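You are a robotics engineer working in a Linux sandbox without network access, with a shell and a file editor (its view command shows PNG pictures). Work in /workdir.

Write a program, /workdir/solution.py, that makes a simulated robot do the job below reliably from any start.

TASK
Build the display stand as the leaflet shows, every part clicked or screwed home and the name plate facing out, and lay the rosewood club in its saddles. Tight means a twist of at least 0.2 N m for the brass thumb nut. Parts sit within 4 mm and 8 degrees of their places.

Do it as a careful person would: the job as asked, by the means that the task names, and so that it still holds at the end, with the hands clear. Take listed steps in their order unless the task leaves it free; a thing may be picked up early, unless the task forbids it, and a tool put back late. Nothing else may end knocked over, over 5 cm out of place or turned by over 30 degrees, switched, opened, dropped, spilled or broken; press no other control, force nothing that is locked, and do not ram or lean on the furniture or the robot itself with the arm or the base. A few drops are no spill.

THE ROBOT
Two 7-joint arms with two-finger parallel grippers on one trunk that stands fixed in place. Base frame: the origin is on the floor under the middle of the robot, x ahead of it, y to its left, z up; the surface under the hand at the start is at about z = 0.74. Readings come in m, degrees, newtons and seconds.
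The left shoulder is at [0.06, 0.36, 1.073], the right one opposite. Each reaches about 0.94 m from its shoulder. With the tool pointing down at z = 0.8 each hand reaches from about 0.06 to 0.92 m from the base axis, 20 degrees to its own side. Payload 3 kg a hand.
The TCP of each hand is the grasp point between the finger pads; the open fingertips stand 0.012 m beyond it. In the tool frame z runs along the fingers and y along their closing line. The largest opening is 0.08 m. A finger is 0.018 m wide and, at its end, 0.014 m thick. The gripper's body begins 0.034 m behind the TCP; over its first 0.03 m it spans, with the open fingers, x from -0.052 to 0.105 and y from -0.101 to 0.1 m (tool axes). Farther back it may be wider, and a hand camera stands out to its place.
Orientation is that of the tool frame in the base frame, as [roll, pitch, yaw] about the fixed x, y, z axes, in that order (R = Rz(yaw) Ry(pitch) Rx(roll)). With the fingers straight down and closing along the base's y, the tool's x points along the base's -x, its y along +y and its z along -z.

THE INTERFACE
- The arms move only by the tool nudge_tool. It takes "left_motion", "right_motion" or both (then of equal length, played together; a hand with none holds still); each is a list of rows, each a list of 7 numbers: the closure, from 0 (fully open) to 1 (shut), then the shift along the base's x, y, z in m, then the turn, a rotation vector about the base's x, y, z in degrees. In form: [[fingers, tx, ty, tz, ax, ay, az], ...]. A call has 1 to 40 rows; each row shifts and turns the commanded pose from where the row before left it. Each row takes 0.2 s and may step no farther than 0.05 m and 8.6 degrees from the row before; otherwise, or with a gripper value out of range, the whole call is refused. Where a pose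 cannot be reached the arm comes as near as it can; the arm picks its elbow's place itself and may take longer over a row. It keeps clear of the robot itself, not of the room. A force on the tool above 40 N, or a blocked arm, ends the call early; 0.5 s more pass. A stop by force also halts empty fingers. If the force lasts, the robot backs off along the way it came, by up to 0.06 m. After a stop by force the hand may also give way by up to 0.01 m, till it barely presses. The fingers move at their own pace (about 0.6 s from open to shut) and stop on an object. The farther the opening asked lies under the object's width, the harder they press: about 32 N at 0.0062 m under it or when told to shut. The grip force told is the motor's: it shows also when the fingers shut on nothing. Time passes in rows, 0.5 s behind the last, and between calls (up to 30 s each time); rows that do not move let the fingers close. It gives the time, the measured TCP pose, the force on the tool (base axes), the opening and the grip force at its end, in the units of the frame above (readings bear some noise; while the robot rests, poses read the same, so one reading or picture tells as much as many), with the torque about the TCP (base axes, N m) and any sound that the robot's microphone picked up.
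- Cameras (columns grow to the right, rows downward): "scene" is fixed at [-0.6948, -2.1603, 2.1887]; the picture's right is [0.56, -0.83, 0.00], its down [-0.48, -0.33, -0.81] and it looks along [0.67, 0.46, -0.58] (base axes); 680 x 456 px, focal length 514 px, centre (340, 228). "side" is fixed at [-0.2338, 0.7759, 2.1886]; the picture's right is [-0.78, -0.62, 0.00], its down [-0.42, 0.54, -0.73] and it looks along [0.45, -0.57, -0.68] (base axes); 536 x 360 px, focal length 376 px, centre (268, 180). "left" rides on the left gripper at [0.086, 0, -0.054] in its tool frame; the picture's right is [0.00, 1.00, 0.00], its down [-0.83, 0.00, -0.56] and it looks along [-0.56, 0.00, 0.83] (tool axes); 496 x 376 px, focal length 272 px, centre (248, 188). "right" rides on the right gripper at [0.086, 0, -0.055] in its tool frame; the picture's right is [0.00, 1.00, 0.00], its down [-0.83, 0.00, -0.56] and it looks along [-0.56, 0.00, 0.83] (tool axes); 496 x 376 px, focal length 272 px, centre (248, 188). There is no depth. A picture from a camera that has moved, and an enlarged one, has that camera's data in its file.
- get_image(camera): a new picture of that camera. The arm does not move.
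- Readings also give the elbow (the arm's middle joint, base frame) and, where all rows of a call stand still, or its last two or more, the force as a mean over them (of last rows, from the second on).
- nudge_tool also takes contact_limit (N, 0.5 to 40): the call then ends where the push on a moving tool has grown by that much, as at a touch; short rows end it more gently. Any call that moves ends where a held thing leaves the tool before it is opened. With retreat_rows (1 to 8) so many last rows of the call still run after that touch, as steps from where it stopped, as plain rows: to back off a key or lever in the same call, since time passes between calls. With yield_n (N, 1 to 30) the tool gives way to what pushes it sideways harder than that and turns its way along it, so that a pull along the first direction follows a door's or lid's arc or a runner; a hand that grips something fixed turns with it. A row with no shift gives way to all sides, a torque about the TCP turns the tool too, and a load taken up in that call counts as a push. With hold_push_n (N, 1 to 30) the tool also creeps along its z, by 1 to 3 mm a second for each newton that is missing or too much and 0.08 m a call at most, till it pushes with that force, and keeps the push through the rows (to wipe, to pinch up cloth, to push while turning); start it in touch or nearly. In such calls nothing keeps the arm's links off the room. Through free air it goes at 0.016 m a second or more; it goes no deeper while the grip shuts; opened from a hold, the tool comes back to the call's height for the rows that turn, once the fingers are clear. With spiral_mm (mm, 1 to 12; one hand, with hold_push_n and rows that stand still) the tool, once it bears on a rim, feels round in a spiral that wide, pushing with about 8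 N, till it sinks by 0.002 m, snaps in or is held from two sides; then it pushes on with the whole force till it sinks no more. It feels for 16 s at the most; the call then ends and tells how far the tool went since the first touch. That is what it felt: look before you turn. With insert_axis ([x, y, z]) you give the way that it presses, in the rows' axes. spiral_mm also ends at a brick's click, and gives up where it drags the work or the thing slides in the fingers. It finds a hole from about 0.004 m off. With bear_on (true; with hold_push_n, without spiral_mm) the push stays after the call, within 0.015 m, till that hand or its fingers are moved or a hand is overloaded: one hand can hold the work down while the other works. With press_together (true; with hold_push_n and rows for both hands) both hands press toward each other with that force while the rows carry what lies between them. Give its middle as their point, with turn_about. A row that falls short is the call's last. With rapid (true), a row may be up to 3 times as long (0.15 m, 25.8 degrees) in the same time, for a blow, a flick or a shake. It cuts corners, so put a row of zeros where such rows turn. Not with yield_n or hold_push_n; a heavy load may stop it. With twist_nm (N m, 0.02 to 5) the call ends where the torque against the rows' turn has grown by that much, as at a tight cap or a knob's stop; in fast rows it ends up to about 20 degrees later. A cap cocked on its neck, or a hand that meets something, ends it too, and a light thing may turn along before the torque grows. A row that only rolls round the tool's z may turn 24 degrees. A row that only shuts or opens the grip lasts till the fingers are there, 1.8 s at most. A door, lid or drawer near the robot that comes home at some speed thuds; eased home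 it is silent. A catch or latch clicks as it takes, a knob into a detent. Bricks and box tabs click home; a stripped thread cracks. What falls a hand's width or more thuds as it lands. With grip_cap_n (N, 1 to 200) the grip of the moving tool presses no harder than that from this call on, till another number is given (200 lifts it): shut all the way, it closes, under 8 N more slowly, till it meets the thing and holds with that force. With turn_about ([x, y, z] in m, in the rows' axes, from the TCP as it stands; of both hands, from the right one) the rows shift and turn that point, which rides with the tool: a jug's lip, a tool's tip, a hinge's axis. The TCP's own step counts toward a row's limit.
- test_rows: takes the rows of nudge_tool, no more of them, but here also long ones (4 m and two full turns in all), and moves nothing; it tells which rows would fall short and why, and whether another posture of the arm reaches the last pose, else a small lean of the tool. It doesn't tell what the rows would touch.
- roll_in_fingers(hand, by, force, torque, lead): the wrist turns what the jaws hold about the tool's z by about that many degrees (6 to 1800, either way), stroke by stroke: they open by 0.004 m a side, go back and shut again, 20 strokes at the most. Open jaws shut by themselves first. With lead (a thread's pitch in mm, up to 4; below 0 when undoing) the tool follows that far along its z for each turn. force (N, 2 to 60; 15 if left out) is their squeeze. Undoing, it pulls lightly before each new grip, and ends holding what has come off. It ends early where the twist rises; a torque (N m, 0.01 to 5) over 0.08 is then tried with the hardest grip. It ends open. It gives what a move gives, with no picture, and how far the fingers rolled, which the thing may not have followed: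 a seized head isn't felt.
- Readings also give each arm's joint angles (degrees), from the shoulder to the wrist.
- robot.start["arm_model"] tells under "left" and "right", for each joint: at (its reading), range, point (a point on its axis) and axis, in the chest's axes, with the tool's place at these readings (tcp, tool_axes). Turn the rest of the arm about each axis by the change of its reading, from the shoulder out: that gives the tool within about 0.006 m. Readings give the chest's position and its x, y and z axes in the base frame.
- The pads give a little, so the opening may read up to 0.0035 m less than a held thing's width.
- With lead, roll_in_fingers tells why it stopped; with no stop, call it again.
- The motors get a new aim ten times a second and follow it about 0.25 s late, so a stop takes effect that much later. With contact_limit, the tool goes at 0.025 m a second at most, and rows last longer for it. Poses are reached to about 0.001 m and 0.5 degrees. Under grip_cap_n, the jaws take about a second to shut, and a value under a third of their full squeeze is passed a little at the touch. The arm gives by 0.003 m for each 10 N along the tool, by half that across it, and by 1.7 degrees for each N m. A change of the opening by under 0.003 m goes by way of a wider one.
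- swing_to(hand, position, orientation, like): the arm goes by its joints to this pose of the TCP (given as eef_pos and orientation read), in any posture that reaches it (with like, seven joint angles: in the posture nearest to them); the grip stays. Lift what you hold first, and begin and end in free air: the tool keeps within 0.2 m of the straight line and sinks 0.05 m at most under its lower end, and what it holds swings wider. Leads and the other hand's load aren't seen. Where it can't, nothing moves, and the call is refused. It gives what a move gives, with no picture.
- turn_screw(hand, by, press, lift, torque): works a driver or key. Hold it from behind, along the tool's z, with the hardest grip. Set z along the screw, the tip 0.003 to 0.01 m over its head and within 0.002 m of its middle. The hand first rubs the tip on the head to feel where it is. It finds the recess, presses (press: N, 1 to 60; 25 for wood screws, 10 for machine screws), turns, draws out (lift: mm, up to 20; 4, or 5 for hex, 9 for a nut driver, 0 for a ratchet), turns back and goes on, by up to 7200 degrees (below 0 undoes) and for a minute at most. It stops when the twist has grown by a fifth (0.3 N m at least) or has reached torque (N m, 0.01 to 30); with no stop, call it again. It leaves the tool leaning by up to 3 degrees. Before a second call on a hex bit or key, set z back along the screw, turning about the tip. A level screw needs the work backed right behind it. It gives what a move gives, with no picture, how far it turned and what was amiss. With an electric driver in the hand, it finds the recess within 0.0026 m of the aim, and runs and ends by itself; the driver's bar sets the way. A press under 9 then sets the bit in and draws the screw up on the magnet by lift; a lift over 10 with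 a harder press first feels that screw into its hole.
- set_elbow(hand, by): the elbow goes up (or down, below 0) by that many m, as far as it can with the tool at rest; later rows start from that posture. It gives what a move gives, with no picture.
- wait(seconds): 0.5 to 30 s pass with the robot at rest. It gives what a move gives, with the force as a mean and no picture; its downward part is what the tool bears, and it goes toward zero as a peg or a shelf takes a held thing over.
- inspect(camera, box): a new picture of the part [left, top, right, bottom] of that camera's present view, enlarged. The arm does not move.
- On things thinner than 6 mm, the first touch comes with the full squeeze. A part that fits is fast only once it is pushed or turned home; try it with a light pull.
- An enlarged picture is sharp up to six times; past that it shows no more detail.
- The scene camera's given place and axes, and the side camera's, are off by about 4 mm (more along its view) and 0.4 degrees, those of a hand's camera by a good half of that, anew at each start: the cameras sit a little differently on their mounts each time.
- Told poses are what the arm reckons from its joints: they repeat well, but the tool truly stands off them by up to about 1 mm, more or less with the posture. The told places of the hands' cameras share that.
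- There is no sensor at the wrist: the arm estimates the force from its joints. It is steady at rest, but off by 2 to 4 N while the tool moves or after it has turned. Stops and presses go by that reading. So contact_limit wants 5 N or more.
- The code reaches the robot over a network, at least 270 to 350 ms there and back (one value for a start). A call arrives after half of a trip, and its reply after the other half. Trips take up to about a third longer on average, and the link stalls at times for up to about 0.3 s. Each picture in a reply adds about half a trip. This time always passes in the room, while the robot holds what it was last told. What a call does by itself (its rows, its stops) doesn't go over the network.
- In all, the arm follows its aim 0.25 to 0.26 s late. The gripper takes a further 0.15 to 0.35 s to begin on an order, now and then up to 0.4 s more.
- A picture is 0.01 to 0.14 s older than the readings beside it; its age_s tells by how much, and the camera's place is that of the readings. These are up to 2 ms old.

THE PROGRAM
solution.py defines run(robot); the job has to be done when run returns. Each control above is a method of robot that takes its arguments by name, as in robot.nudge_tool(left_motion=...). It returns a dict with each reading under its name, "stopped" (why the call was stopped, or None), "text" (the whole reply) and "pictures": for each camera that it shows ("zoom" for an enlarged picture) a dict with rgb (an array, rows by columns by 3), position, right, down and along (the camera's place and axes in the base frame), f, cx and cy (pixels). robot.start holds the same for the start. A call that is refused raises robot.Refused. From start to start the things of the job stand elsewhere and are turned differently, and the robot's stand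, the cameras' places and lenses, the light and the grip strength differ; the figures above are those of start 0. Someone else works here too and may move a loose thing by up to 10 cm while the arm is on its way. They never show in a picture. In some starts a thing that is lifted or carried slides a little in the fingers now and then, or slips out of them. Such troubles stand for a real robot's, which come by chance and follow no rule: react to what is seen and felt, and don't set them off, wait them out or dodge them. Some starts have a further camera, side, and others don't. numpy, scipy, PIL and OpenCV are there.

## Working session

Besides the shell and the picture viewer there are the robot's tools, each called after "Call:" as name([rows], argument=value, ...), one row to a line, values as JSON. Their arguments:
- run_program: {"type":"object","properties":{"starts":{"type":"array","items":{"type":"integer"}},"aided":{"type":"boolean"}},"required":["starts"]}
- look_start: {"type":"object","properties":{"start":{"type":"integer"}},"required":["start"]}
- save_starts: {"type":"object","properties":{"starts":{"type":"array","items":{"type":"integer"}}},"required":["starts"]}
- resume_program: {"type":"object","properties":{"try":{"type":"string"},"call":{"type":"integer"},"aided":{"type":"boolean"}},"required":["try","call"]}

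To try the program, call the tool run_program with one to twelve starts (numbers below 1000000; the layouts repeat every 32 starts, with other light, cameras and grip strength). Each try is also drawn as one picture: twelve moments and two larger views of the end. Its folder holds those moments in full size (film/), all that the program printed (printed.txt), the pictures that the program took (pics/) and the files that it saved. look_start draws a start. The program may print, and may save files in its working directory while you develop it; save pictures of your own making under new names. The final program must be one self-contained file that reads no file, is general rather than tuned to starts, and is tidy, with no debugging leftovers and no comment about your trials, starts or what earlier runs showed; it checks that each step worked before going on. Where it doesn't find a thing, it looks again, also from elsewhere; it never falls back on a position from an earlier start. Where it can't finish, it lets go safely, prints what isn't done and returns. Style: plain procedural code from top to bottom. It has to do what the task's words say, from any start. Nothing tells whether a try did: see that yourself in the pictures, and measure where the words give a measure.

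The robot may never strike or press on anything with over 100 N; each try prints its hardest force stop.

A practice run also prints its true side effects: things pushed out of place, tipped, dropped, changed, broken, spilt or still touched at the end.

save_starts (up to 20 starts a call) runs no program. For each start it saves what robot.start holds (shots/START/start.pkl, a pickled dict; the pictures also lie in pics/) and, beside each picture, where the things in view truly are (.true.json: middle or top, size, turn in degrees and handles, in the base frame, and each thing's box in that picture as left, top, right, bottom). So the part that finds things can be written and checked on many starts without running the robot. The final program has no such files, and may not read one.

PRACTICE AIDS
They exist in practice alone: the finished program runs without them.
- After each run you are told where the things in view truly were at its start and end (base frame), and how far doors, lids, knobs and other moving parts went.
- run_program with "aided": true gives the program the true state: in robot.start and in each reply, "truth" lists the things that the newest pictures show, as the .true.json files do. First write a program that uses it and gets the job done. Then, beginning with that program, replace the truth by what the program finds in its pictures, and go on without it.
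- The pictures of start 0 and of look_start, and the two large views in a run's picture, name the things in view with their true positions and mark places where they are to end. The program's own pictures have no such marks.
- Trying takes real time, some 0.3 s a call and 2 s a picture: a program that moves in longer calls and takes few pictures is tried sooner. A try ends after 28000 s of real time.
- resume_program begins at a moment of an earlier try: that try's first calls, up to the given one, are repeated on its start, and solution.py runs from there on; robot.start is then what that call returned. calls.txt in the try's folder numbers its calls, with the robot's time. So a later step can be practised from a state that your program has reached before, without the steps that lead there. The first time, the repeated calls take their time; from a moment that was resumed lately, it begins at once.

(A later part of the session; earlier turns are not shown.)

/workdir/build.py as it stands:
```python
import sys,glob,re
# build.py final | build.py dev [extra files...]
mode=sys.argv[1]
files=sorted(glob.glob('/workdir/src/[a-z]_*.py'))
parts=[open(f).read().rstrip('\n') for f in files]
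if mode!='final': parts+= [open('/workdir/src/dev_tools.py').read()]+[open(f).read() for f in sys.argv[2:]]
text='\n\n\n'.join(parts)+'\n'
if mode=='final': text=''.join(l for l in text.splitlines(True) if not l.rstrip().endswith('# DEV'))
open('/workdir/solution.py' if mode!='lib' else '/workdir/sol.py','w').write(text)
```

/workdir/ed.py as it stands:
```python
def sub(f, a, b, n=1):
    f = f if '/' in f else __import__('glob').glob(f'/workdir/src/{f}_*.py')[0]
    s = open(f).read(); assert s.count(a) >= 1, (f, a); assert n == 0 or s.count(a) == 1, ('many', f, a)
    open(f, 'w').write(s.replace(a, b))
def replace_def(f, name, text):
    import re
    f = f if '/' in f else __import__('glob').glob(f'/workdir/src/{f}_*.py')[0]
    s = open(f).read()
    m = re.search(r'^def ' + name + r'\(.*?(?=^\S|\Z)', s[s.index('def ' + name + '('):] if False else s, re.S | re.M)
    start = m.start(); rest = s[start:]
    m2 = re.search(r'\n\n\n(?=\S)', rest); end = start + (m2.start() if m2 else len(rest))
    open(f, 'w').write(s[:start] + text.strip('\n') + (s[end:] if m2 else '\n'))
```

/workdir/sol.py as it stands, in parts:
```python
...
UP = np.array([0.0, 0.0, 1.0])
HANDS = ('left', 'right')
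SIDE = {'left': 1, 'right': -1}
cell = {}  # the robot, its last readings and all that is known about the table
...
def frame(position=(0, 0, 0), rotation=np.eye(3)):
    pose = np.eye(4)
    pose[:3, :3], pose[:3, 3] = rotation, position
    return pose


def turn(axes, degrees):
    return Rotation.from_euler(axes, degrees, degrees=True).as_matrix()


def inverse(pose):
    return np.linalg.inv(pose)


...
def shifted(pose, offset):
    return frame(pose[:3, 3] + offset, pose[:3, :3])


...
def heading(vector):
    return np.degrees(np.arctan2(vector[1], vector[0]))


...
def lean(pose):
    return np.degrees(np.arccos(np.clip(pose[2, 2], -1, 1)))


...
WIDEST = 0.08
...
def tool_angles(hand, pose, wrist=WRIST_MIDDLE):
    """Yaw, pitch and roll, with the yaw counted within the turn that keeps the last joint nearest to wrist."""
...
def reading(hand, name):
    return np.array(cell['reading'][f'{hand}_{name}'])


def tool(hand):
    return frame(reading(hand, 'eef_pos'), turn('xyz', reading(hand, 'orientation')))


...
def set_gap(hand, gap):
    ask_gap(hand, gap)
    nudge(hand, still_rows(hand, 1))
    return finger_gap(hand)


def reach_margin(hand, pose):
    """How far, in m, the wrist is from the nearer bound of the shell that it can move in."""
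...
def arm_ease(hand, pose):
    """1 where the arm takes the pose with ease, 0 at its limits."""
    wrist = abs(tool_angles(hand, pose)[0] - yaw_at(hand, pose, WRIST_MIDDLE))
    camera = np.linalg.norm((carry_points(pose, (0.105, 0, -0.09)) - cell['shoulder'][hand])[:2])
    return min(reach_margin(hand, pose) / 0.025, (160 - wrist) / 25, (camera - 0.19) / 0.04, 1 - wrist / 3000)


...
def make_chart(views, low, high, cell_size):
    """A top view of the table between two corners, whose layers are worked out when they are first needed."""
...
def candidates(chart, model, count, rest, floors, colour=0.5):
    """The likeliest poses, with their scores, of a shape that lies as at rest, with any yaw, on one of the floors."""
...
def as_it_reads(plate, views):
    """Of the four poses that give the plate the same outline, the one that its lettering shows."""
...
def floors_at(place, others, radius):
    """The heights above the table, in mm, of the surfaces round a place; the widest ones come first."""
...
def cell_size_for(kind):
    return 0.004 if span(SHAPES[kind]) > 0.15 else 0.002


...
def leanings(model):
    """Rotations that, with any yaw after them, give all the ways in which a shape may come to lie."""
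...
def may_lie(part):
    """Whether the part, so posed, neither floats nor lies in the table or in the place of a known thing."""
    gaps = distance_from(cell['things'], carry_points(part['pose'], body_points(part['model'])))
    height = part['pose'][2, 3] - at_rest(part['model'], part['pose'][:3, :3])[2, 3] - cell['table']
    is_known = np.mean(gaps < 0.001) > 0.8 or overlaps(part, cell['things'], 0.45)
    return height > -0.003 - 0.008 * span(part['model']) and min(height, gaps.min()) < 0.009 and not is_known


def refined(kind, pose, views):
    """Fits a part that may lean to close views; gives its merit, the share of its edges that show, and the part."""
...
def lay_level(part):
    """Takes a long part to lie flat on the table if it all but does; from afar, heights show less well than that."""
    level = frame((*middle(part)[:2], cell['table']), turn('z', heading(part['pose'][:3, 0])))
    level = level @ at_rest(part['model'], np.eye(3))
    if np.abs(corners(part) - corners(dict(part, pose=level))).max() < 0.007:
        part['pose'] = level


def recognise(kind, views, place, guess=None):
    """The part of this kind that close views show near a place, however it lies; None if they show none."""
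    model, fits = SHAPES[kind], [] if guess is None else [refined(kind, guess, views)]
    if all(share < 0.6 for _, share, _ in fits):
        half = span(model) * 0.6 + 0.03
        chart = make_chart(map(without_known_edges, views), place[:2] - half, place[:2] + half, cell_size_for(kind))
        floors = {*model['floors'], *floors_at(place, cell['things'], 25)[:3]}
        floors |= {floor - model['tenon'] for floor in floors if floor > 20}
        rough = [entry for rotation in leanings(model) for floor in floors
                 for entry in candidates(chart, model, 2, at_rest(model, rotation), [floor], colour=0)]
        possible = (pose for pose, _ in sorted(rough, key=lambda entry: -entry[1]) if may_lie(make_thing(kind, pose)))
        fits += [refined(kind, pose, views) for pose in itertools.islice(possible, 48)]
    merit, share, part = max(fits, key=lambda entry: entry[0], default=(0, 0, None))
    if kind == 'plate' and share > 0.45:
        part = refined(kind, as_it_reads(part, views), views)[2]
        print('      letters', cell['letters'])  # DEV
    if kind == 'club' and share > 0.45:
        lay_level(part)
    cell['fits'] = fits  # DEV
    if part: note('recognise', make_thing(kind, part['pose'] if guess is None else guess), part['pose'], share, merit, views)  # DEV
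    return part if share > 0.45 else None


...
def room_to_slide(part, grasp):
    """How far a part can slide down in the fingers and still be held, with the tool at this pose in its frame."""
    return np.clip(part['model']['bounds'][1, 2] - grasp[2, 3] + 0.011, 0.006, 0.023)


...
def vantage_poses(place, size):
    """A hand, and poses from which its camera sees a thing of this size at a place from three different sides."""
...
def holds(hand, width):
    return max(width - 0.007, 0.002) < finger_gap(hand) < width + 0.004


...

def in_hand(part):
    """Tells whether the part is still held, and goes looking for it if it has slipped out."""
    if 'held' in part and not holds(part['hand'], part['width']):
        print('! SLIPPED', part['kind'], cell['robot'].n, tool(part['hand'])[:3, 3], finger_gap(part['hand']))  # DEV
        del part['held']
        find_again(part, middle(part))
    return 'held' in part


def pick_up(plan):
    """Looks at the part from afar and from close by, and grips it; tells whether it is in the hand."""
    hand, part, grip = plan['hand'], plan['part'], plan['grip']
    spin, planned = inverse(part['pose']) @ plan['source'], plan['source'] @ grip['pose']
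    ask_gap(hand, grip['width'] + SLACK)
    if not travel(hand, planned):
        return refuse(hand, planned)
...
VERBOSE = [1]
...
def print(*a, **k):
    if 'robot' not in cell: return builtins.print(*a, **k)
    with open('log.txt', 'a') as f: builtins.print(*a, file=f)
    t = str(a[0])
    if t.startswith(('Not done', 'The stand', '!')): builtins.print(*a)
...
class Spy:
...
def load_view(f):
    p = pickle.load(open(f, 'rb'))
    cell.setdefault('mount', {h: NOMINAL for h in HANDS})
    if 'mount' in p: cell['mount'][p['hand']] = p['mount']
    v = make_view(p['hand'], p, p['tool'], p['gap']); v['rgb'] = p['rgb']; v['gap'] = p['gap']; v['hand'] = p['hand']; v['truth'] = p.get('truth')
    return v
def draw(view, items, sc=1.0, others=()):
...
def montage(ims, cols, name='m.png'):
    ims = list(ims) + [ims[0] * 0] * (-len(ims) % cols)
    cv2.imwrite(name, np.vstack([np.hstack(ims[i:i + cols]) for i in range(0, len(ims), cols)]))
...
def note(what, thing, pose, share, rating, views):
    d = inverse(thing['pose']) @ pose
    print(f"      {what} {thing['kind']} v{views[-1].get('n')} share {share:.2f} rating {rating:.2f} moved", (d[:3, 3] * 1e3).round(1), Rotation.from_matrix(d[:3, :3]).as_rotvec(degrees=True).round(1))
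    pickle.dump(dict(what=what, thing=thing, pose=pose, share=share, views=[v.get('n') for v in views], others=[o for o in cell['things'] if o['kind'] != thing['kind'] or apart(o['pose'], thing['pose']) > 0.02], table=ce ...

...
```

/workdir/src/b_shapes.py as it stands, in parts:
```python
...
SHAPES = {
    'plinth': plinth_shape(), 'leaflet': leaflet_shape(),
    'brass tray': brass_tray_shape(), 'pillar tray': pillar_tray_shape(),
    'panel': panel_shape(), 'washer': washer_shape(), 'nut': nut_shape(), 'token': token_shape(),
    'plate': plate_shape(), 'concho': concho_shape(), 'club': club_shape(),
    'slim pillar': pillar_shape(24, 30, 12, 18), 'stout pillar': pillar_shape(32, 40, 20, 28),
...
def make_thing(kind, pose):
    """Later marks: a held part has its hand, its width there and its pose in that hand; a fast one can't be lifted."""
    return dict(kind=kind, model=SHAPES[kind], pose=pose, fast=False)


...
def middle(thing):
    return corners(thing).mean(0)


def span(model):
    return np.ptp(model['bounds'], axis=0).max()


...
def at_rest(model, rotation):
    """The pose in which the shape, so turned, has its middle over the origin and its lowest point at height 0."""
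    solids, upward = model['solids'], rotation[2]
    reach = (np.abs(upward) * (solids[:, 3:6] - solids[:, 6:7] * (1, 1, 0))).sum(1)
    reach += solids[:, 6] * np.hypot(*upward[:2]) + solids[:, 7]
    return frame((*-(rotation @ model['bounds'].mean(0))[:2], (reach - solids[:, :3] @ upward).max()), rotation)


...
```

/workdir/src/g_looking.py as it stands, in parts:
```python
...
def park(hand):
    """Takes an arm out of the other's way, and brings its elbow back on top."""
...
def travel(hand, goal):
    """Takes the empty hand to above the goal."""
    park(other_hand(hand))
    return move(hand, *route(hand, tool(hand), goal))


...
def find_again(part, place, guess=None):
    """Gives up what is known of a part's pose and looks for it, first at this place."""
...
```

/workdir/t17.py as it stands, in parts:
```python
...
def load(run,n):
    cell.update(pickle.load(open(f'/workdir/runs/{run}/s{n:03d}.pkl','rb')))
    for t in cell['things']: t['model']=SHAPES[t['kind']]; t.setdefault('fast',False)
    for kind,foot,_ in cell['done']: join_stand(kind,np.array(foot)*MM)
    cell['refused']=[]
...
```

```bash
cd /workdir && python - <<'E'
from ed import *
replace_def('h', 'in_hand', '''
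def in_hand(part):
    """Tells whether the part is still held, if only by a thinner piece; goes looking for it if it has slipped out."""
    if 'held' in part and not holds(part['hand'], part['width']):
        hand, grasp = part['hand'], inverse(part.pop('held'))
        gap = set_gap(hand, 0)
        print('! SLIPPED', part['kind'], cell['robot'].n, tool(hand)[:3, 3], gap)  # DEV
        if gap > 0.002:
            slide = 0.85 * room_to_slide(part, grasp) if gap < part['width'] else 0
            part['pose'] = shifted(part['pose'], -slide * UP)
            part.update(width=gap + 0.001, held=inverse(tool(hand)) @ part['pose'])
        else:
            find_again(part, middle(part))
    return 'held' in part
''')
E
python build.py lib; grep -n -B3 -A16 "examine concho \[ 0.5847" runs/037_start171/log.txt | cut -c1-200;  grep -n "concho" runs/037_start171/log.txt | head -12 | cut -c1-200; python t20.py 037_start171 827 concho 0.518 -0.26 231 232 233
```

```text
242-        truth silver concho [0.517, -0.257, 0.758] yaw -65.0 tilt 90
243-      look concho v110 share 0.00 rating 0.00 moved [ 0. -0.  0.] [-0. -0. -0.]
244-      recognise concho v113 share 0.16 rating -37.77 moved [-40.2 -47.4  20.4] [  61.  -137.2  -59.1]
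245:! examine concho [ 0.5847 -0.2351] None
246-    again plinth [ 0.3429 -1.7035 -1.4566] (0.67, 0.74)
247-    again leaflet [ 1.188  -0.9423  0.0357] (0.82, 1.09)
248-    again brass tray [-0.0895  0.1687 -0.7986] (0.63, 0.89)
249-    again pillar tray [ 0.4005 -2.1382 -1.6609] (0.67, 0.69)
250-    again club [0.3396 0.1356 0.0363] (0.84, 1.01)
251-      recognise concho v134 share 0.35 rating 17.21 moved [0. 0. 0.] [ 0. -0. -0.]
252-! examine concho [ 0.518 -0.26 ] None
253-      recognise concho v137 share 0.31 rating 2.04 moved [0. 0. 0.] [ 0. -0. -0.]
254-! examine concho [0.714 0.136] None
255-      recognise concho v140 share 0.27 rating -5.58 moved [-0.  0. -0.] [-0.  0.  0.]
256-! examine concho [0.676 0.15 ] None
257-      recognise concho v143 share 0.26 rating -5.64 moved [0. 0. 0.] [-0.  0. -0.]
258-! examine concho [0.522 0.52 ] None
259-      recognise concho v146 share 0.26 rating -9.47 moved [0. 0. 0.] [0. 0. 0.]
260-! examine concho [0.67 0.11] None
261-      recognise concho v149 share 0.17 rating -27.78 moved [ 0. -0.  0.] [ 0. -0. -0.]
13:    concho [ 456.2 -381.7  740.2] -0.0 (0.7, 0.98)
16:    concho [ 584.7 -235.1  744.2] 0.0 (0.58, 0.92)
238:STEP concho (110, -42, -10) 1454.5 21:41:09
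241:      look concho v109 share 0.82 rating 0.82 moved [-0.1 -0.   0. ] [-0.  0.  0.]
242:        truth silver concho [0.517, -0.257, 0.758] yaw -65.0 tilt 90
243:      look concho v110 share 0.00 rating 0.00 moved [ 0. -0.  0.] [-0. -0. -0.]
244:      recognise concho v113 share 0.16 rating -37.77 moved [-40.2 -47.4  20.4] [  61.  -137.2  -59.1]
245:! examine concho [ 0.5847 -0.2351] None
251:      recognise concho v134 share 0.35 rating 17.21 moved [0. 0. 0.] [ 0. -0. -0.]
252:! examine concho [ 0.518 -0.26 ] None
253:      recognise concho v137 share 0.31 rating 2.04 moved [0. 0. 0.] [ 0. -0. -0.]
254:! examine concho [0.714 0.136] None
      recognise concho v999 share 0.36 rating 18.15 moved [-0.  0.  0.] [ 0. -0.  0.]
time 4.099102735519409 floors [ 4 15]
18 0.36 [ 0.5159 -0.2568  0.7579] 6 0
-1 0.3 [ 0.517  -0.2564  0.7558] 31 160
-2 0.29 [ 0.5156 -0.2571  0.7581] 55 105
-3 0.29 [ 0.5189 -0.253   0.7517] 30 -34
-4 0.29 [ 0.5176 -0.256   0.7588] 169 -179
-7 0.28 [ 0.5178 -0.2557  0.7569] 16 48
[('silver concho', [0.644, 0.034, 0.768], 0, -123.0), ('silver concho', [0.517, -0.257, 0.758], 90, -65.0)]
ranks of good [5] of 48
euler [-0.7765  6.2526  0.0543]
```

View /workdir/m.png

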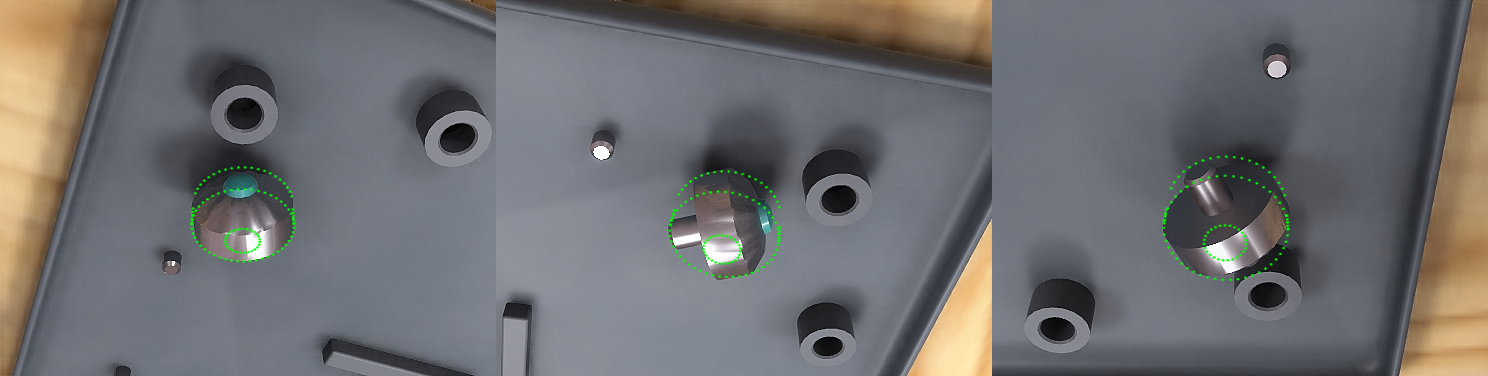

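```bash
cd /workdir && cat > t32.py <<'E'
from t17 import *
load('037_start171',827); kind='concho'
for vs in (231,232,233),(132,133,134):
    views=[dict(load_view(f'runs/037_start171/v{n:03d}.pkl'),n=999) for n in vs]
    cell['things']=[t for t in cell['things'] if t['kind']!=kind]
    m=SHAPES[kind]; res=[]
    for yaw in range(0,360,12):
        pose=frame((0.517,-0.257,cell['table']+0.004),turn('z',yaw))@at_rest(m,turn('x',90))
        f=refined(kind,pose,views); res.append((round(f[0]),round(f[1],2),yaw,round(lean(f[2]['pose'])),f[2]))
    res.sort(key=lambda r:-r[0]); print([r[:4] for r in res[:5]], middle(res[0][4]))
    place=np.array([0.518,-0.26,0.754]); half=span(m)*0.6+0.03
    chart = make_chart(map(without_known_edges, views), place[:2] - half, place[:2] + half, 0.002)
    rough=[(s,round(lean(p)),fl,round(heading(p[:3,2])),middle(make_thing(kind,p)).round(3),may_lie(make_thing(kind,p))) for r in leanings(m) for fl in (0,4,15) for p,s in candidates(chart,m,2,at_rest(m,r),[fl],colour=0)]
    rough.sort(key=lambda r:-r[0])
    print('true heading',heading(res[0][4]['pose'][:3,2]))
    for i,r in enumerate(rough):
        if r[1] in (75,90,105) and r[2]==4 or i<3: print(i,r)
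montage([cv2.resize(draw(v,[res[0][4]],1,cell['things']),(496,376)) for v in views],3)
E
python t32.py
```

```text
[(158, 0.77, 276, 90), (158, 0.77, 288, 90), (157, 0.77, 312, 90), (156, 0.77, 300, 90), (102, 0.6, 120, 90)] [ 0.5169 -0.2564  0.7581]
true heading -155.0259725125528
0 (0.35521790385246277, 165, 4, 90, array([ 0.517, -0.255,  0.758]), True)
1 (0.3512499928474426, 165, 15, -6, array([ 0.495, -0.267,  0.769]), True)
2 (0.35113322734832764, 180, 0, -90, array([ 0.501, -0.263,  0.754]), True)
15 (0.2927989065647125, 90, 4, -90, array([ 0.505, -0.293,  0.758]), True)
16 (0.2919407784938812, 105, 4, -102, array([ 0.497, -0.289,  0.759]), True)
19 (0.28698980808258057, 90, 4, -174, array([ 0.485, -0.275,  0.758]), True)
21 (0.2841796875, 105, 4, -150, array([ 0.489, -0.271,  0.759]), True)
39 (0.25859373807907104, 75, 4, 102, array([ 0.503, -0.285,  0.759]), True)
40 (0.25710228085517883, 75, 4, 18, array([ 0.487, -0.275,  0.759]), True)
[(158, 0.77, 288, 90), (158, 0.77, 300, 90), (157, 0.77, 276, 90), (156, 0.77, 312, 90), (97, 0.58, 120, 90)] [ 0.5171 -0.2563  0.7582]
true heading -154.8976818106744
0 (0.3653956353664398, 165, 4, 90, array([ 0.517, -0.255,  0.758]), True)
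1 (0.3483455777168274, 0, 4, 0, array([ 0.501, -0.263,  0.758]), True)
2 (0.3413461446762085, 180, 0, -90, array([ 0.501, -0.263,  0.754]), True)
12 (0.3131377696990967, 90, 4, -174, array([ 0.485, -0.275,  0.758]), True)
16 (0.29483696818351746, 90, 4, -90, array([ 0.521, -0.295,  0.758]), True)
18 (0.28914472460746765, 105, 4, -102, array([ 0.497, -0.289,  0.759]), True)
19 (0.2884114682674408, 105, 4, -150, array([ 0.489, -0.271,  0.759]), True)
27 (0.27617186307907104, 75, 4, 102, array([ 0.503, -0.285,  0.759]), True)
35 (0.26156654953956604, 75, 4, 18, array([ 0.487, -0.277,  0.759]), True)
```

View /workdir/m.png

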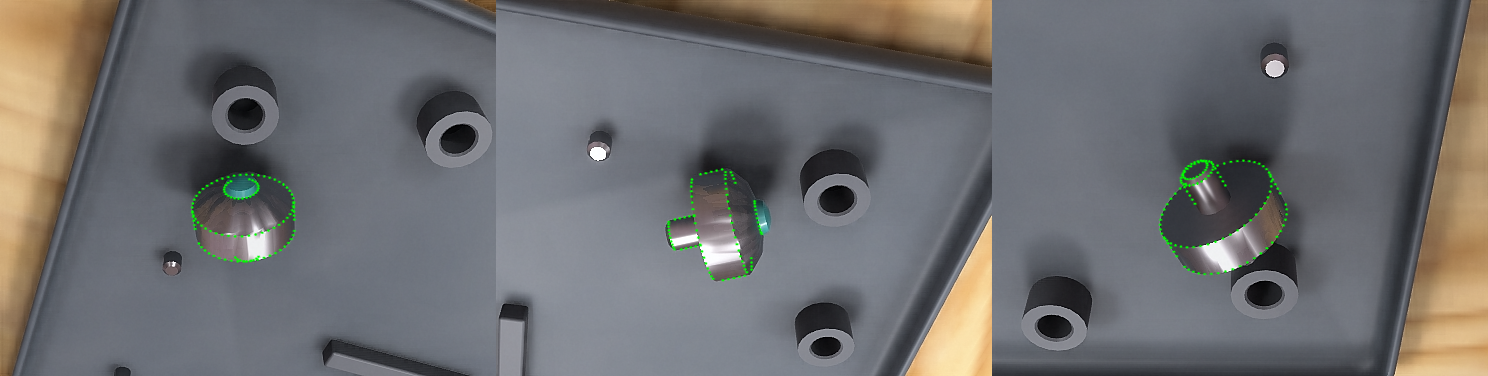

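```bash
cd /workdir && python - <<'E'
from ed import *
replace_def('e', 'recognise', '''
def poses_near(kind, views, place):
    """The poses in which a part may lie near a place, in the order in which their outlines suit the views."""
    model, half = SHAPES[kind], span(SHAPES[kind]) * 0.6 + 0.03
    chart = make_chart(map(without_known_edges, views), place[:2] - half, place[:2] + half, cell_size_for(kind))
    floors = {*model['floors'], *floors_at(place, cell['things'], 25)[:3]}
    floors |= {floor - model['tenon'] for floor in floors if floor > 20}
    rough = [entry for rotation in leanings(model) for floor in floors
             for entry in candidates(chart, model, 2, at_rest(model, rotation), [floor], colour=0)]
    return (pose for pose, _ in sorted(rough, key=lambda entry: -entry[1]) if may_lie(make_thing(kind, pose)))


def tumbled(part):
    """Poses in which a round part has the same middle, and its axis in any direction."""
    for roll, yaw in [(0, 0), (180, 0), *itertools.product(range(30, 180, 30), range(0, 360, 30))]:
        yield frame(middle(part), turn('xz', (roll, yaw))) @ frame(-part['model']['bounds'].mean(0))


def recognise(kind, views, place, guess=None):
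    """The part of this kind that close views show near a place, however it lies; None if they show none."""
    def best_fit(poses, *earlier):
        return max([*earlier, *(refined(kind, pose, views) for pose in poses)], key=lambda entry: entry[0])

    best = best_fit([] if guess is None else [guess], (-np.inf, 0, None))
    if best[1] < 0.6:
        best = best_fit(itertools.islice(poses_near(kind, views, place), 48), best)
    if 0.2 < best[1] < 0.6 and SHAPES[kind]['lathe']:
        best = best_fit(tumbled(best[2]), best)
    merit, share, part = best
    if kind == 'plate' and share > 0.45:
        part = refined(kind, as_it_reads(part, views), views)[2]
        print('      letters', cell['letters'])  # DEV
    if kind == 'club' and share > 0.45:
        lay_level(part)
    cell['fits'] = [best]  # DEV
    if part: note('recognise', make_thing(kind, part['pose'] if guess is None else guess), part['pose'], share, merit, views)  # DEV
    return part if share > 0.45 else None
''')
sub('e', "    merit, share, part = best\n", "    _, share, part = best\n")
sub('e', "part['pose'], share, merit, views)", "part['pose'], share, best[0], views)")
E
python build.py lib; python t20.py 037_start171 827 concho 0.518 -0.26 231 232 233;  python t20.py 037_start171 827 concho 0.714 0.136 234 235 236; grep -n -B2 "passed its limit" runs/037_start172/log.txt | cut -c1-200; grep -n -A75 "STEP washer (-85" runs/037_start177/log.txt | cut -c1-200 | head -5;  grep -n -A70 "SLIPPED washer" runs/037_start177/log.txt | cut -c1-200
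```

```text
      recognise concho v999 share 0.76 rating 155.23 moved [ 0.  0. -0.] [-0. -0. -0.]
time 6.788757562637329 floors [ 4 15]
155 0.76 [ 0.5169 -0.2564  0.7581] 90 -65
[('silver concho', [0.644, 0.034, 0.768], 0, -123.0), ('silver concho', [0.517, -0.257, 0.758], 90, -65.0)]
ranks of good [0] of 1
euler [ 90.0835  -0.0228 -65.0456]
      recognise concho v999 share 0.25 rating -10.04 moved [0. 0. 0.] [ 0.  0. -0.]
time 10.126510620117188 floors [33 32 46]
-10 0.25 [0.6671 0.1197 0.7839] 100 -101
[('silver concho', [0.644, 0.034, 0.768], 0, -123.0), ('silver concho', [0.517, -0.257, 0.758], 90, -65.0)]
ranks of good [] of 1
euler [  99.9919    0.9252 -100.6764]
296-      recognise stout pillar v178 share 0.27 rating -11.40 moved [0. 0. 0.] [ 0. -0.  0.]
297-! examine stout pillar [ 0.762 -0.086] None
298:    #695 2032.7 52:08 nudge l  [813.4 571.6 863.6] F [ 0.4 -0.5  0.9] gap 80.1 | stopped in row 11 (left hand): the force on the tool passed its limit at 40 N (the readings are from after the stop
--
301-      recognise stout pillar v184 share 0.26 rating -27.82 moved [0. 0. 0.] [ 0. -0.  0.]
302-! examine stout pillar [ 0.6437 -0.0483] None
303:    #708 2102.1 53:20 nudge l  [791.5 605.6 864.9] F [-4.5  1.1  0.3] gap 80.1 | stopped in row 15 (left hand): the force on the tool passed its limit at 46 N (the readings are from after the stop
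--
361-      recognise stout pillar v292 share 0.28 rating -5.62 moved [0. 0. 0.] [ 0. -0. -0.]
362-! examine stout pillar [ 0.6434 -0.0493] None
363:    #947 3046.7 08:59 nudge l  [813.9 571.4 863.2] F [ 0.7 -0.1  0.1] gap 80.1 | stopped in row 11 (left hand): the force on the tool passed its limit at 40 N (the readings are from after the stop
53:STEP washer (-85, 12, 8) 208.0 21:15:09
54-   snapshot 97 
55-  plan right table 2.39 [ 0.4806 -0.2529  0.744 ] [195. -30.  -0.] [ 0.575 -0.185  0.74 ] [-30. -30.  -0.] 0
56-      look washer v39 share 0.79 rating 0.79 moved [ 2.2 -0.2  0. ] [-0.  0. -0.]
57-      look washer v40 share 0.81 rating 0.81 moved [-0.4  0.1  0. ] [-0.  0.  0.]
60:! SLIPPED washer 108 [ 0.5744 -0.1822  0.7772] 0.0
61-        truth silver washer [0.488, -0.293, 0.748] yaw -107.0 tilt 180
62-        truth brass tray [0.63, -0.33, 0.747] yaw -92.0 tilt 0
63-      recognise washer v43 share 0.25 rating -7.14 moved [ 0.  0. -0.] [ 0. -0.  0.]
64-! examine washer [ 0.5745 -0.1822] None
65-    again plinth [ 0.5088  0.3281 -0.1564] (0.67, 0.77)
66-    again leaflet [-0.4332 -0.3174 -0.5717] (0.81, 0.96)
67-    again brass tray [ 22.365  -10.8697  -0.2289] (0.66, 0.76)
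68-    again pillar tray [-0.0372  0.8026 -0.6134] (0.68, 0.59)
69-    again club [-0.0252 -0.0253  0.4886] (0.79, 0.89)
70-      recognise washer v64 share 0.70 rating 133.18 moved [-0.  0.  0.] [-0. -0. -0.]
71-! examine washer [ 0.4865 -0.2934] (array([ 0.4876, -0.2932,  0.7522]), 179)
72-   snapshot 159 
73-  plan right drag 0.5 [ 0.4876 -0.2932  0.7522] [90.  0. -0.] [ 0.5136 -0.2782  0.7522] [90.  0. -0.] 179
74-    #164 429.5 19:28 nudge r contac=6 [ 487.1 -293.5  765.6] F [ 0.2 -0.1 -0.3] gap 10.0 | stopped in row 8 (right hand): TOUCH
75-    #165 431.7 19:30 nudge r  [ 492.9 -290.2  765.4] F [-0.4  2.4  0. ] gap 9.9 | stopped in row 8 (right hand): the force on the tool passed its limit at 40 N (the readings are from after the stop
76-      recognise washer v67 share 0.69 rating 141.68 moved [26.   8.8  0.4] [ -0.1   0.7 -36. ]
77-! examine washer [ 0.5006 -0.2857] (array([ 0.4897, -0.2916,  0.752 ]), 179)
78-   snapshot 171 
79-  plan right drag 0.55 [ 0.4897 -0.2916  0.752 ] [60.  0. -0.] [ 0.5197 -0.2916  0.752 ] [60.  0. -0.] 179
80-    #176 485.8 20:33 nudge r contac=6 [ 489.2 -291.5  765.4] F [-0.8 -0.2  1.4] gap 9.2 | stopped in row 7 (right hand): TOUCH
81-    #177 487.9 20:35 nudge r  [ 494.1 -291.3  765.2] F [-0.8  1.2  1.4] gap 9.1 | stopped in row 7 (right hand): the force on the tool passed its limit at 40 N (the readings are from after the stop
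82-        truth silver washer [0.491, -0.291, 0.748] yaw -108.0 tilt 180
83-      recognise washer v70 share 0.70 rating 141.54 moved [ 2.7 28.7  0.4] [  0.6  -0.2 -96. ]
84-! examine washer [ 0.5046 -0.2917] (array([ 0.4908, -0.2914,  0.752 ]), 179)
85-   snapshot 183 
86-  plan right drag 0.52 [ 0.4908 -0.2914  0.752 ] [120.  -0.  -0.] [ 0.5208 -0.2914  0.752 ] [120.  -0.  -0.] 179
87-    #188 541.6 21:45 nudge r contac=6 [ 490.4 -291.4  765.3] F [-1.3 -0.1  1.6] gap 9.3 | stopped in row 6 (right hand): TOUCH
88-    #189 543.5 21:47 nudge r  [ 494.4 -291.3  765.5] F [-0.9  0.4  0.4] gap 9.3 | stopped in row 6 (right hand): the force on the tool passed its limit at 40 N (the readings are from after the stop
89-      recognise washer v73 share 0.69 rating 138.54 moved [-29.7   0.    0.2] [-0.2 -0.1  0. ]
90-! examine washer [ 0.5057 -0.2914] (array([ 0.491 , -0.2914,  0.7521]), 179)
91-   snapshot 195 
92-  plan right drag 0.6 [ 0.491  -0.2914  0.7521] [-30.   0.   0.] [ 0.521  -0.2914  0.7521] [-30.   0.   0.] 179
93-    #200 604.0 23:06 nudge r contac=6 [ 491.5 -291.7  765.4] F [ 1.4  1.2 -0.7] gap 8.5 | stopped in row 6 (right hand): TOUCH
94-    #201 606.1 23:09 nudge r  [ 496.8 -291.9  765.4] F [ 2.7 -0.7  0.1] gap 8.5 | stopped in row 7 (right hand): the force on the tool passed its limit at 40 N (the readings are from after the stop
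95-      recognise washer v76 share 0.68 rating 135.82 moved [-28.1   0.1   0.5] [-0. -0.  0.]
96-! examine washer [ 0.506  -0.2914] (array([ 0.493 , -0.2915,  0.752 ]), 179)
97-   snapshot 207 
98-  plan right drag 0.66 [ 0.493  -0.2915  0.752 ] [-60.  -0.  -0.] [ 0.523  -0.2915  0.752 ] [-60.  -0.  -0.] 179
99-    #212 665.4 24:32 nudge r contac=6 [ 492.7 -291.   765.4] F [ 1.4 -0.6  2.5] gap 10.0 | stopped in row 7 (right hand): TOUCH
100-    #213 667.4 24:34 nudge r  [ 498.6 -290.3  765.3] F [0.7 0.4 0. ] gap 9.9 | stopped in row 7 (right hand): the force on the tool passed its limit at 40 N (the readings are from after the stop)
101-        truth silver washer [0.495, -0.292, 0.748] yaw -107.0 tilt 180
102-      recognise washer v79 share 0.68 rating 135.66 moved [-28.5  -0.2   0.1] [  0.3   0.  108. ]
103-! examine washer [ 0.5079 -0.2915] (array([ 0.4945, -0.2913,  0.7523]), 179)
104-   snapshot 219 
105-  plan right drag 0.49 [ 0.4945 -0.2913  0.7523] [90. -0.  0.] [ 0.5245 -0.2913  0.7523] [90. -0.  0.] 179
106-    #224 722.2 25:55 nudge r contac=6 [ 494.6 -291.1  765.5] F [-0.6  0.6 -0.5] gap 9.8 | stopped in row 8 (right hand): TOUCH
107-        truth silver washer [0.502, -0.291, 0.748] yaw -108.0 tilt 180
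108-      recognise washer v82 share 0.70 rating 142.87 moved [ 7.1 21.6  0.7] [ 0.2 -0.4 -0. ]
109-! examine washer [ 0.5094 -0.2913] (array([ 0.5017, -0.2913,  0.7518]), 180)
110-   snapshot 231 
111-  plan right drag 0.5 [ 0.5017 -0.2913  0.7518] [60. -0.  0.] [ 0.5277 -0.2763  0.7518] [60. -0.  0.] 180
112-    #236 785.8 27:42 nudge r contac=6 [ 502.9 -292.   765.4] F [ 0.3 -1.6 -0.3] gap 9.6 | stopped in row 6 (right hand): TOUCH
113-    #237 787.7 27:44 nudge r  [ 505.1 -289.7  765.5] F [-0.2 -2.3 -2.9] gap 9.5 | stopped in row 6 (right hand): the force on the tool passed its limit at 40 N (the readings are from after the sto
114-      recognise washer v85 share 0.68 rating 138.94 moved [21.1 19.5 -0. ] [ -0.3   1.2 -12. ]
115-! examine washer [ 0.5147 -0.2838] (array([ 0.5027, -0.2904,  0.7518]), 179)
116-   snapshot 243 
117-  plan right drag 0.5 [ 0.5027 -0.2904  0.7518] [90.  0. -0.] [ 0.5286 -0.3054  0.7518] [90.  0. -0.] 179
118-    #248 845.1 29:10 nudge r contac=6 [ 503.4 -290.4  765.4] F [-0.5  0.2 -1. ] gap 9.3 | stopped in row 7 (right hand): TOUCH
119-    #249 847.1 29:12 nudge r  [ 506.4 -291.5  765.5] F [-0.9  0.7 -1.2] gap 9.2 | stopped in row 6 (right hand): the force on the tool passed its limit at 40 N (the readings are from after the sto
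120-      recognise washer v88 share 0.64 rating 123.09 moved [-12.4  26.1  -0.1] [-0.5 -0.8 59.9]
121-! examine washer [ 0.5156 -0.2979] (array([ 0.504 , -0.2903,  0.752 ]), 179)
122-   snapshot 255 
123-  plan right other hand 0.93 [ 0.504  -0.2903  0.752 ] [40. 10.  1.] [ 0.4203 -0.0044  1.0398] [-43. -54.  67.] 87
124-      look washer v89 share 0.84 rating 0.84 moved [ 0.7 -0.5 -1.3] [ 0.  -0.3  0. ]
125-      look washer v90 share 0.92 rating 0.92 moved [-0.3  0.   0.1] [ 0.2 -0.1 -0. ]
126-      held washer v91 share 0.98 rating 0.98 moved [-0.2 -0.  -0.3] [ 0.4 -0.1  0. ]
127-    carry 59 heights [61, 61, 86, 76, 85, 68, 78, 79, 88, 114, 145, 170, 210, 250, 290]
128-      held washer v92 share 0.85 rating 0.85 moved [-0.8  0.4  0.5] [ 0.4 -0.2  0. ]
129-      held washer v93 share 0.87 rating 0.87 moved [-0.4 -0.4  0.2] [ 0.  -0.1 -0. ]
130-      held washer v94 share 0.94 rating 0.94 moved [ 0.4 -0.2 -0.2] [-0.1 -0.1  0. ]
```

```bash
cd /workdir && grep -h -A3 " drag " runs/0[23]*/log.txt | grep -v "recognise\|snapshot" | cut -c1-170 | head -60; grep -n "passed its limit" runs/03[0-7]*/log.txt | grep -v start177 | cut -c1-150; python - <<'E'
from sol import *
cell.update(table=0.74,things=[])
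ims=[]
for n in (179,180,181,182,183,184):
    v=load_view(f'runs/037_start172/v{n:03d}.pkl'); ims.append(cv2.resize(draw(v,[]),(496,376))); print(n,v['hand'],v['tool'][:3,3],v['pose'][:3,3])
ims=ims[:3]
import glob
f=sorted(glob.glob('runs/037_start172/film/*'))
print(f)
montage(ims,3)
E
```

```text
  plan right drag 0.5 [ 0.4876 -0.2932  0.7522] [90.  0. -0.] [ 0.5136 -0.2782  0.7522] [90.  0. -0.] 179
    #164 429.5 19:28 nudge r contac=6 [ 487.1 -293.5  765.6] F [ 0.2 -0.1 -0.3] gap 10.0 | stopped in row 8 (right hand): TOUCH
    #165 431.7 19:30 nudge r  [ 492.9 -290.2  765.4] F [-0.4  2.4  0. ] gap 9.9 | stopped in row 8 (right hand): the force on the tool passed its limit at 40 N (the readi
--
  plan right drag 0.55 [ 0.4897 -0.2916  0.752 ] [60.  0. -0.] [ 0.5197 -0.2916  0.752 ] [60.  0. -0.] 179
    #176 485.8 20:33 nudge r contac=6 [ 489.2 -291.5  765.4] F [-0.8 -0.2  1.4] gap 9.2 | stopped in row 7 (right hand): TOUCH
    #177 487.9 20:35 nudge r  [ 494.1 -291.3  765.2] F [-0.8  1.2  1.4] gap 9.1 | stopped in row 7 (right hand): the force on the tool passed its limit at 40 N (the readi
        truth silver washer [0.491, -0.291, 0.748] yaw -108.0 tilt 180
--
  plan right drag 0.52 [ 0.4908 -0.2914  0.752 ] [120.  -0.  -0.] [ 0.5208 -0.2914  0.752 ] [120.  -0.  -0.] 179
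    #188 541.6 21:45 nudge r contac=6 [ 490.4 -291.4  765.3] F [-1.3 -0.1  1.6] gap 9.3 | stopped in row 6 (right hand): TOUCH
    #189 543.5 21:47 nudge r  [ 494.4 -291.3  765.5] F [-0.9  0.4  0.4] gap 9.3 | stopped in row 6 (right hand): the force on the tool passed its limit at 40 N (the readi
--
  plan right drag 0.6 [ 0.491  -0.2914  0.7521] [-30.   0.   0.] [ 0.521  -0.2914  0.7521] [-30.   0.   0.] 179
    #200 604.0 23:06 nudge r contac=6 [ 491.5 -291.7  765.4] F [ 1.4  1.2 -0.7] gap 8.5 | stopped in row 6 (right hand): TOUCH
    #201 606.1 23:09 nudge r  [ 496.8 -291.9  765.4] F [ 2.7 -0.7  0.1] gap 8.5 | stopped in row 7 (right hand): the force on the tool passed its limit at 40 N (the readi
--
  plan right drag 0.66 [ 0.493  -0.2915  0.752 ] [-60.  -0.  -0.] [ 0.523  -0.2915  0.752 ] [-60.  -0.  -0.] 179
    #212 665.4 24:32 nudge r contac=6 [ 492.7 -291.   765.4] F [ 1.4 -0.6  2.5] gap 10.0 | stopped in row 7 (right hand): TOUCH
    #213 667.4 24:34 nudge r  [ 498.6 -290.3  765.3] F [0.7 0.4 0. ] gap 9.9 | stopped in row 7 (right hand): the force on the tool passed its limit at 40 N (the readings
        truth silver washer [0.495, -0.292, 0.748] yaw -107.0 tilt 180
--
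  plan right drag 0.49 [ 0.4945 -0.2913  0.7523] [90. -0.  0.] [ 0.5245 -0.2913  0.7523] [90. -0.  0.] 179
    #224 722.2 25:55 nudge r contac=6 [ 494.6 -291.1  765.5] F [-0.6  0.6 -0.5] gap 9.8 | stopped in row 8 (right hand): TOUCH
        truth silver washer [0.502, -0.291, 0.748] yaw -108.0 tilt 180
--
  plan right drag 0.5 [ 0.5017 -0.2913  0.7518] [60. -0.  0.] [ 0.5277 -0.2763  0.7518] [60. -0.  0.] 180
    #236 785.8 27:42 nudge r contac=6 [ 502.9 -292.   765.4] F [ 0.3 -1.6 -0.3] gap 9.6 | stopped in row 6 (right hand): TOUCH
    #237 787.7 27:44 nudge r  [ 505.1 -289.7  765.5] F [-0.2 -2.3 -2.9] gap 9.5 | stopped in row 6 (right hand): the force on the tool passed its limit at 40 N (the readi
--
  plan right drag 0.5 [ 0.5027 -0.2904  0.7518] [90.  0. -0.] [ 0.5286 -0.3054  0.7518] [90.  0. -0.] 179
    #248 845.1 29:10 nudge r contac=6 [ 503.4 -290.4  765.4] F [-0.5  0.2 -1. ] gap 9.3 | stopped in row 7 (right hand): TOUCH
    #249 847.1 29:12 nudge r  [ 506.4 -291.5  765.5] F [-0.9  0.7 -1.2] gap 9.2 | stopped in row 6 (right hand): the force on the tool passed its limit at 40 N (the readi
runs/034_start161/log.txt:102:    #223 549.8 13:55 nudge r  [ 729.2 -146.2  794.6] F [-0.5  0.8  1.4] gap 31.9 | stopped in row 1 (right hand): the fo
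runs/034_start164/log.txt:64:    #116 258.9 07:41 nudge r hold_p=8 spiral=3 insert=[ 0  0 -1] [668.7 117.6 784.1] F [-2.6  0.4  0.4] gap 34.3 | the ri
runs/037_start172/log.txt:298:    #695 2032.7 52:08 nudge l  [813.4 571.6 863.6] F [ 0.4 -0.5  0.9] gap 80.1 | stopped in row 11 (left hand): the forc
runs/037_start172/log.txt:303:    #708 2102.1 53:20 nudge l  [791.5 605.6 864.9] F [-4.5  1.1  0.3] gap 80.1 | stopped in row 15 (left hand): the forc
runs/037_start172/log.txt:363:    #947 3046.7 08:59 nudge l  [813.9 571.4 863.2] F [ 0.7 -0.1  0.1] gap 80.1 | stopped in row 11 (left hand): the forc
179 left [0.8219 0.5771 0.861 ] [0.8794 0.5981 0.9415]
180 left [0.8134 0.5716 0.8636] [0.8412 0.6389 0.9338]
181 left [0.821 0.521 0.86 ] [0.7715 0.4382 0.8903]
182 right [0.5823 0.0038 0.872 ] [0.5107 0.0632 0.8987]
183 right [ 0.6034 -0.1175  0.8725] [ 0.557  -0.1981  0.899 ]
184 right [ 0.6719 -0.0586  0.8724] [ 0.7538 -0.0879  0.9148]
['runs/037_start172/film/00_0s.png', 'runs/037_start172/film/01_49s.png', 'runs/037_start172/film/02_188s.png', 'runs/037_start172/film/03_306s.png', 'runs/037_start172/film/04_481s.png', 'runs/037_start172/film/05_747s.png', 'runs/037_start172/film/06_1140s.png', 'runs/037_start172/film/07_1423s.png', 'runs/037_start172/film/08_1818s.png', 'runs/037_start172/film/09_2244s.png', 'runs/037_start172/film/10_3091s.png', 'runs/037_start172/film/11_3287s.png']
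```

View /workdir/runs/037_start172/film.png

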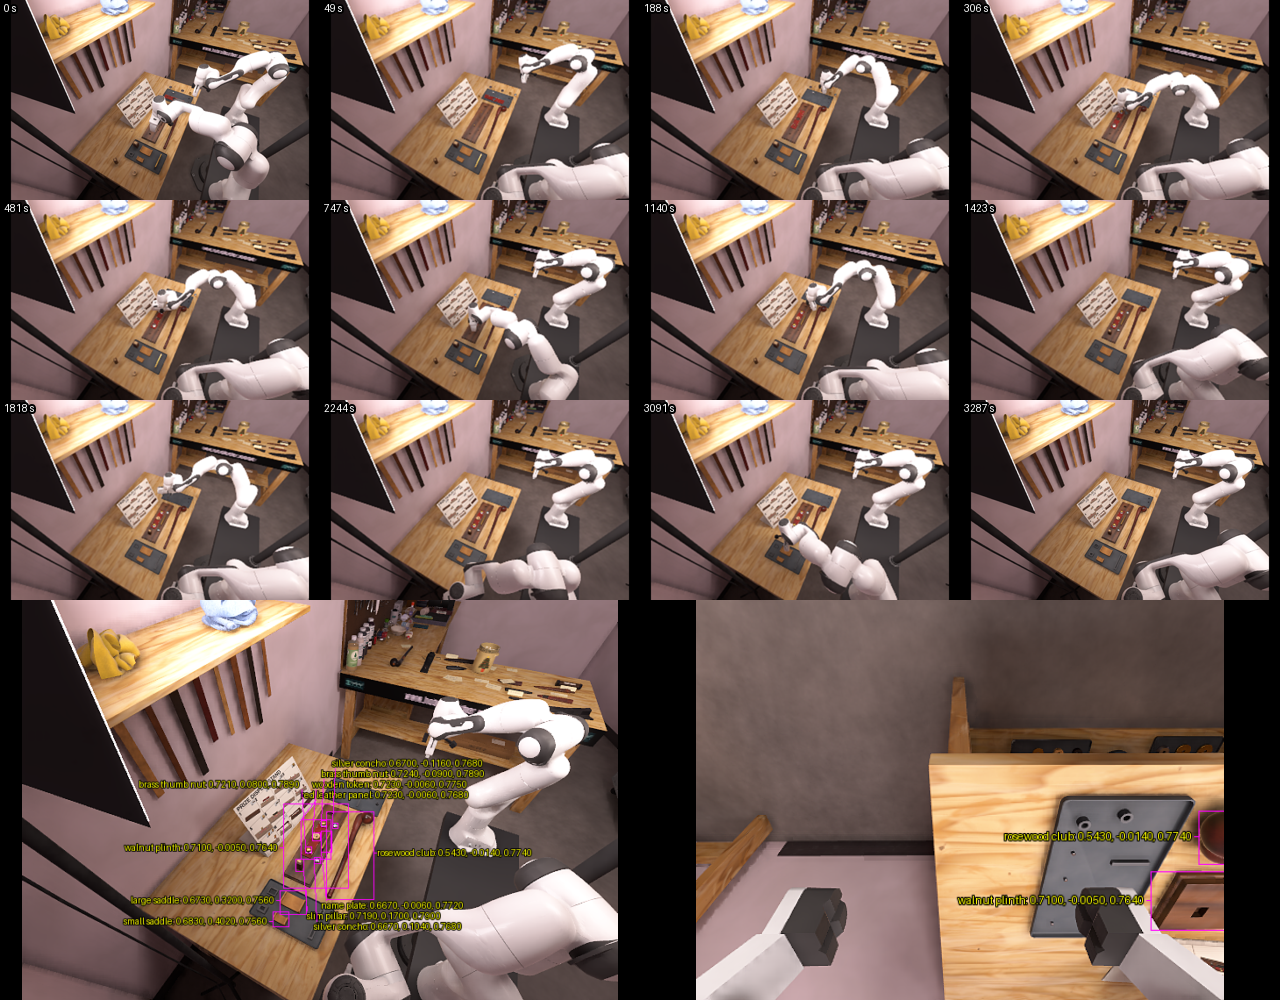

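```bash
cd /workdir && cat > t33.py <<'E'
from t17 import *
load('037_start172',507)
cell['things']=[t for t in cell['things'] if t['kind']!='stout pillar']
hand,poses=vantage_poses(np.array([0.8605,0.5906,0.75]),span(SHAPES['stout pillar']))
for p in poses: print(hand,p[:3,3],tool_angles(hand,p),arm_ease(hand,p),reach_margin(hand,p))
pickle.dump(poses,open('/workdir/pose.pkl','wb'))
E
python t33.py; cat > x_hit.py <<'E'
def run(robot):
    chest = np.array(robot.start['chest position'])
    cell.update(robot=Spy(robot), reading=robot.start, things=[], done=[], refused=[], clicks=0, table=0.74,
                mount={}, lens={}, opening=dict.fromkeys(HANDS, WIDEST),
                shoulder={hand: chest + (0.06, 0.36 * SIDE[hand], 0) for hand in HANDS})
    VERBOSE[0] = 2
    hand = 'left'; park('right'); park(hand)
    poses = pickle.load(open('/workdir/pose.pkl', 'rb'))
    for n, pose in enumerate(poses):
        travel(hand, pose)
        print('!', n, tool(hand)[:3, 3], tool_angles(hand, tool(hand)), reading(hand, 'joint angles'), reading(hand, 'elbow'), cell['reading']['stopped'])
        for cam in 'scene', 'side':
            try: cv2.imwrite(f'{cam}{n}.png', list(robot.get_image(camera=cam)['pictures'].values())[0]['rgb'][:, :, ::-1])
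            except robot.Refused: pass
E
python build.py dev x_hit.py
```

```text
left [0.8229 0.5769 0.86  ] [-160.  -20.    0.] 0.9563759783161806 0.07034563336660993
left [0.7853 0.618  0.86  ] [-20.  15.  -0.] 0.9981926413649193 0.06834917669715024
left [0.8205 0.5213 0.86  ] [60. 15.  0.] 0.9689920390023384 0.055612694514849736
```

Call:
run_program(starts=[172], aided=true)

```text
start 172: the program ran to its end; ended at 26 s after 11 calls; force stops 1, the hardest at 40 N; side effects: none; picture: runs/038_start172/film.png
truly, at the start (base frame, m): walnut plinth middle [0.71, -0.005, 0.764], turned -89.0 degrees; red leather panel middle [0.683, -0.33, 0.755], turned 0.0 degrees; wooden token middle [0.67, 0.507, 0.751], turned -35.0 degrees; silver washer middle [0.646, -0.511, 0.744], turned -71.0 degrees; name plate middle [0.543, 0.352, 0.764], turned -90.0 degrees; silver washer middle [0.798, -0.506, 0.744], turned -65.0 degrees; rosewood club middle [0.543, -0.014, 0.774], turned -88.0 degrees; slim pillar middle [0.843, 0.501, 0.777], turned 55.0 degrees; brass thumb nut middle [0.548, -0.506, 0.748], turned 129.0 degrees; brass thumb nut middle [0.857, -0.301, 0.748], turned -153.0 degrees; silver concho middle [0.487, -0.504, 0.753], turned -169.0 degrees; stout pillar middle [0.773, 0.317, 0.782], turned -90.0 degrees; small saddle middle [0.683, 0.402, 0.756], turned -90.0 degrees; silver concho middle [0.731, -0.423, 0.757], turned -4.0 degrees; large saddle middle [0.673, 0.32, 0.756], turned -90.0 degrees; pillar tray middle [0.658, 0.352, 0.748], turned -90.0 degrees
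truly, at the end (base frame, m): walnut plinth middle [0.71, -0.005, 0.764], turned -89.0 degrees; red leather panel middle [0.683, -0.33, 0.755], turned 0.0 degrees; wooden token middle [0.67, 0.507, 0.751], turned -35.0 degrees; silver washer middle [0.646, -0.511, 0.744], turned -71.0 degrees; name plate middle [0.543, 0.352, 0.764], turned -90.0 degrees; silver washer middle [0.798, -0.506, 0.744], turned -65.0 degrees; rosewood club middle [0.543, -0.014, 0.774], turned -88.0 degrees; slim pillar middle [0.843, 0.501, 0.777], turned 55.0 degrees; brass thumb nut middle [0.548, -0.506, 0.748], turned 129.0 degrees; silver concho middle [0.487, -0.504, 0.753], turned -169.0 degrees; stout pillar middle [0.773, 0.317, 0.782], turned -90.0 degrees; small saddle middle [0.683, 0.402, 0.756], turned -90.0 degrees; silver concho middle [0.731, -0.423, 0.757], turned -4.0 degrees; large saddle middle [0.673, 0.32, 0.756], turned -90.0 degrees; pillar tray middle [0.658, 0.352, 0.748], turned -90.0 degrees
! 0 [0.823  0.5766 0.8594] [-160.1295  -20.0002   -0.3836] [ -19.3   50.2    4.4   80.6   -9.6   29.6 -169.7] [0.3408 0.4521 1.2121] None
! 1 [0.8025 0.5881 0.8597] [-67.4987  -0.5     -0.3   ] [-10.5  58.4 -11.   59.5   9.9  63.3 -88.3] [0.3631 0.4321 1.1701] stopped in row 18 (left hand): the force on the tool passed its limit at 40 N (the readings are from after the stop); the commanded pose is now the measured one
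! 2 [0.821  0.5199 0.86  ] [60.4859 16.1    -0.0974] [ 16.8  58.6 -38.1  75.   25.8  46.1  40.6] [0.3649 0.3209 1.1821] None
```

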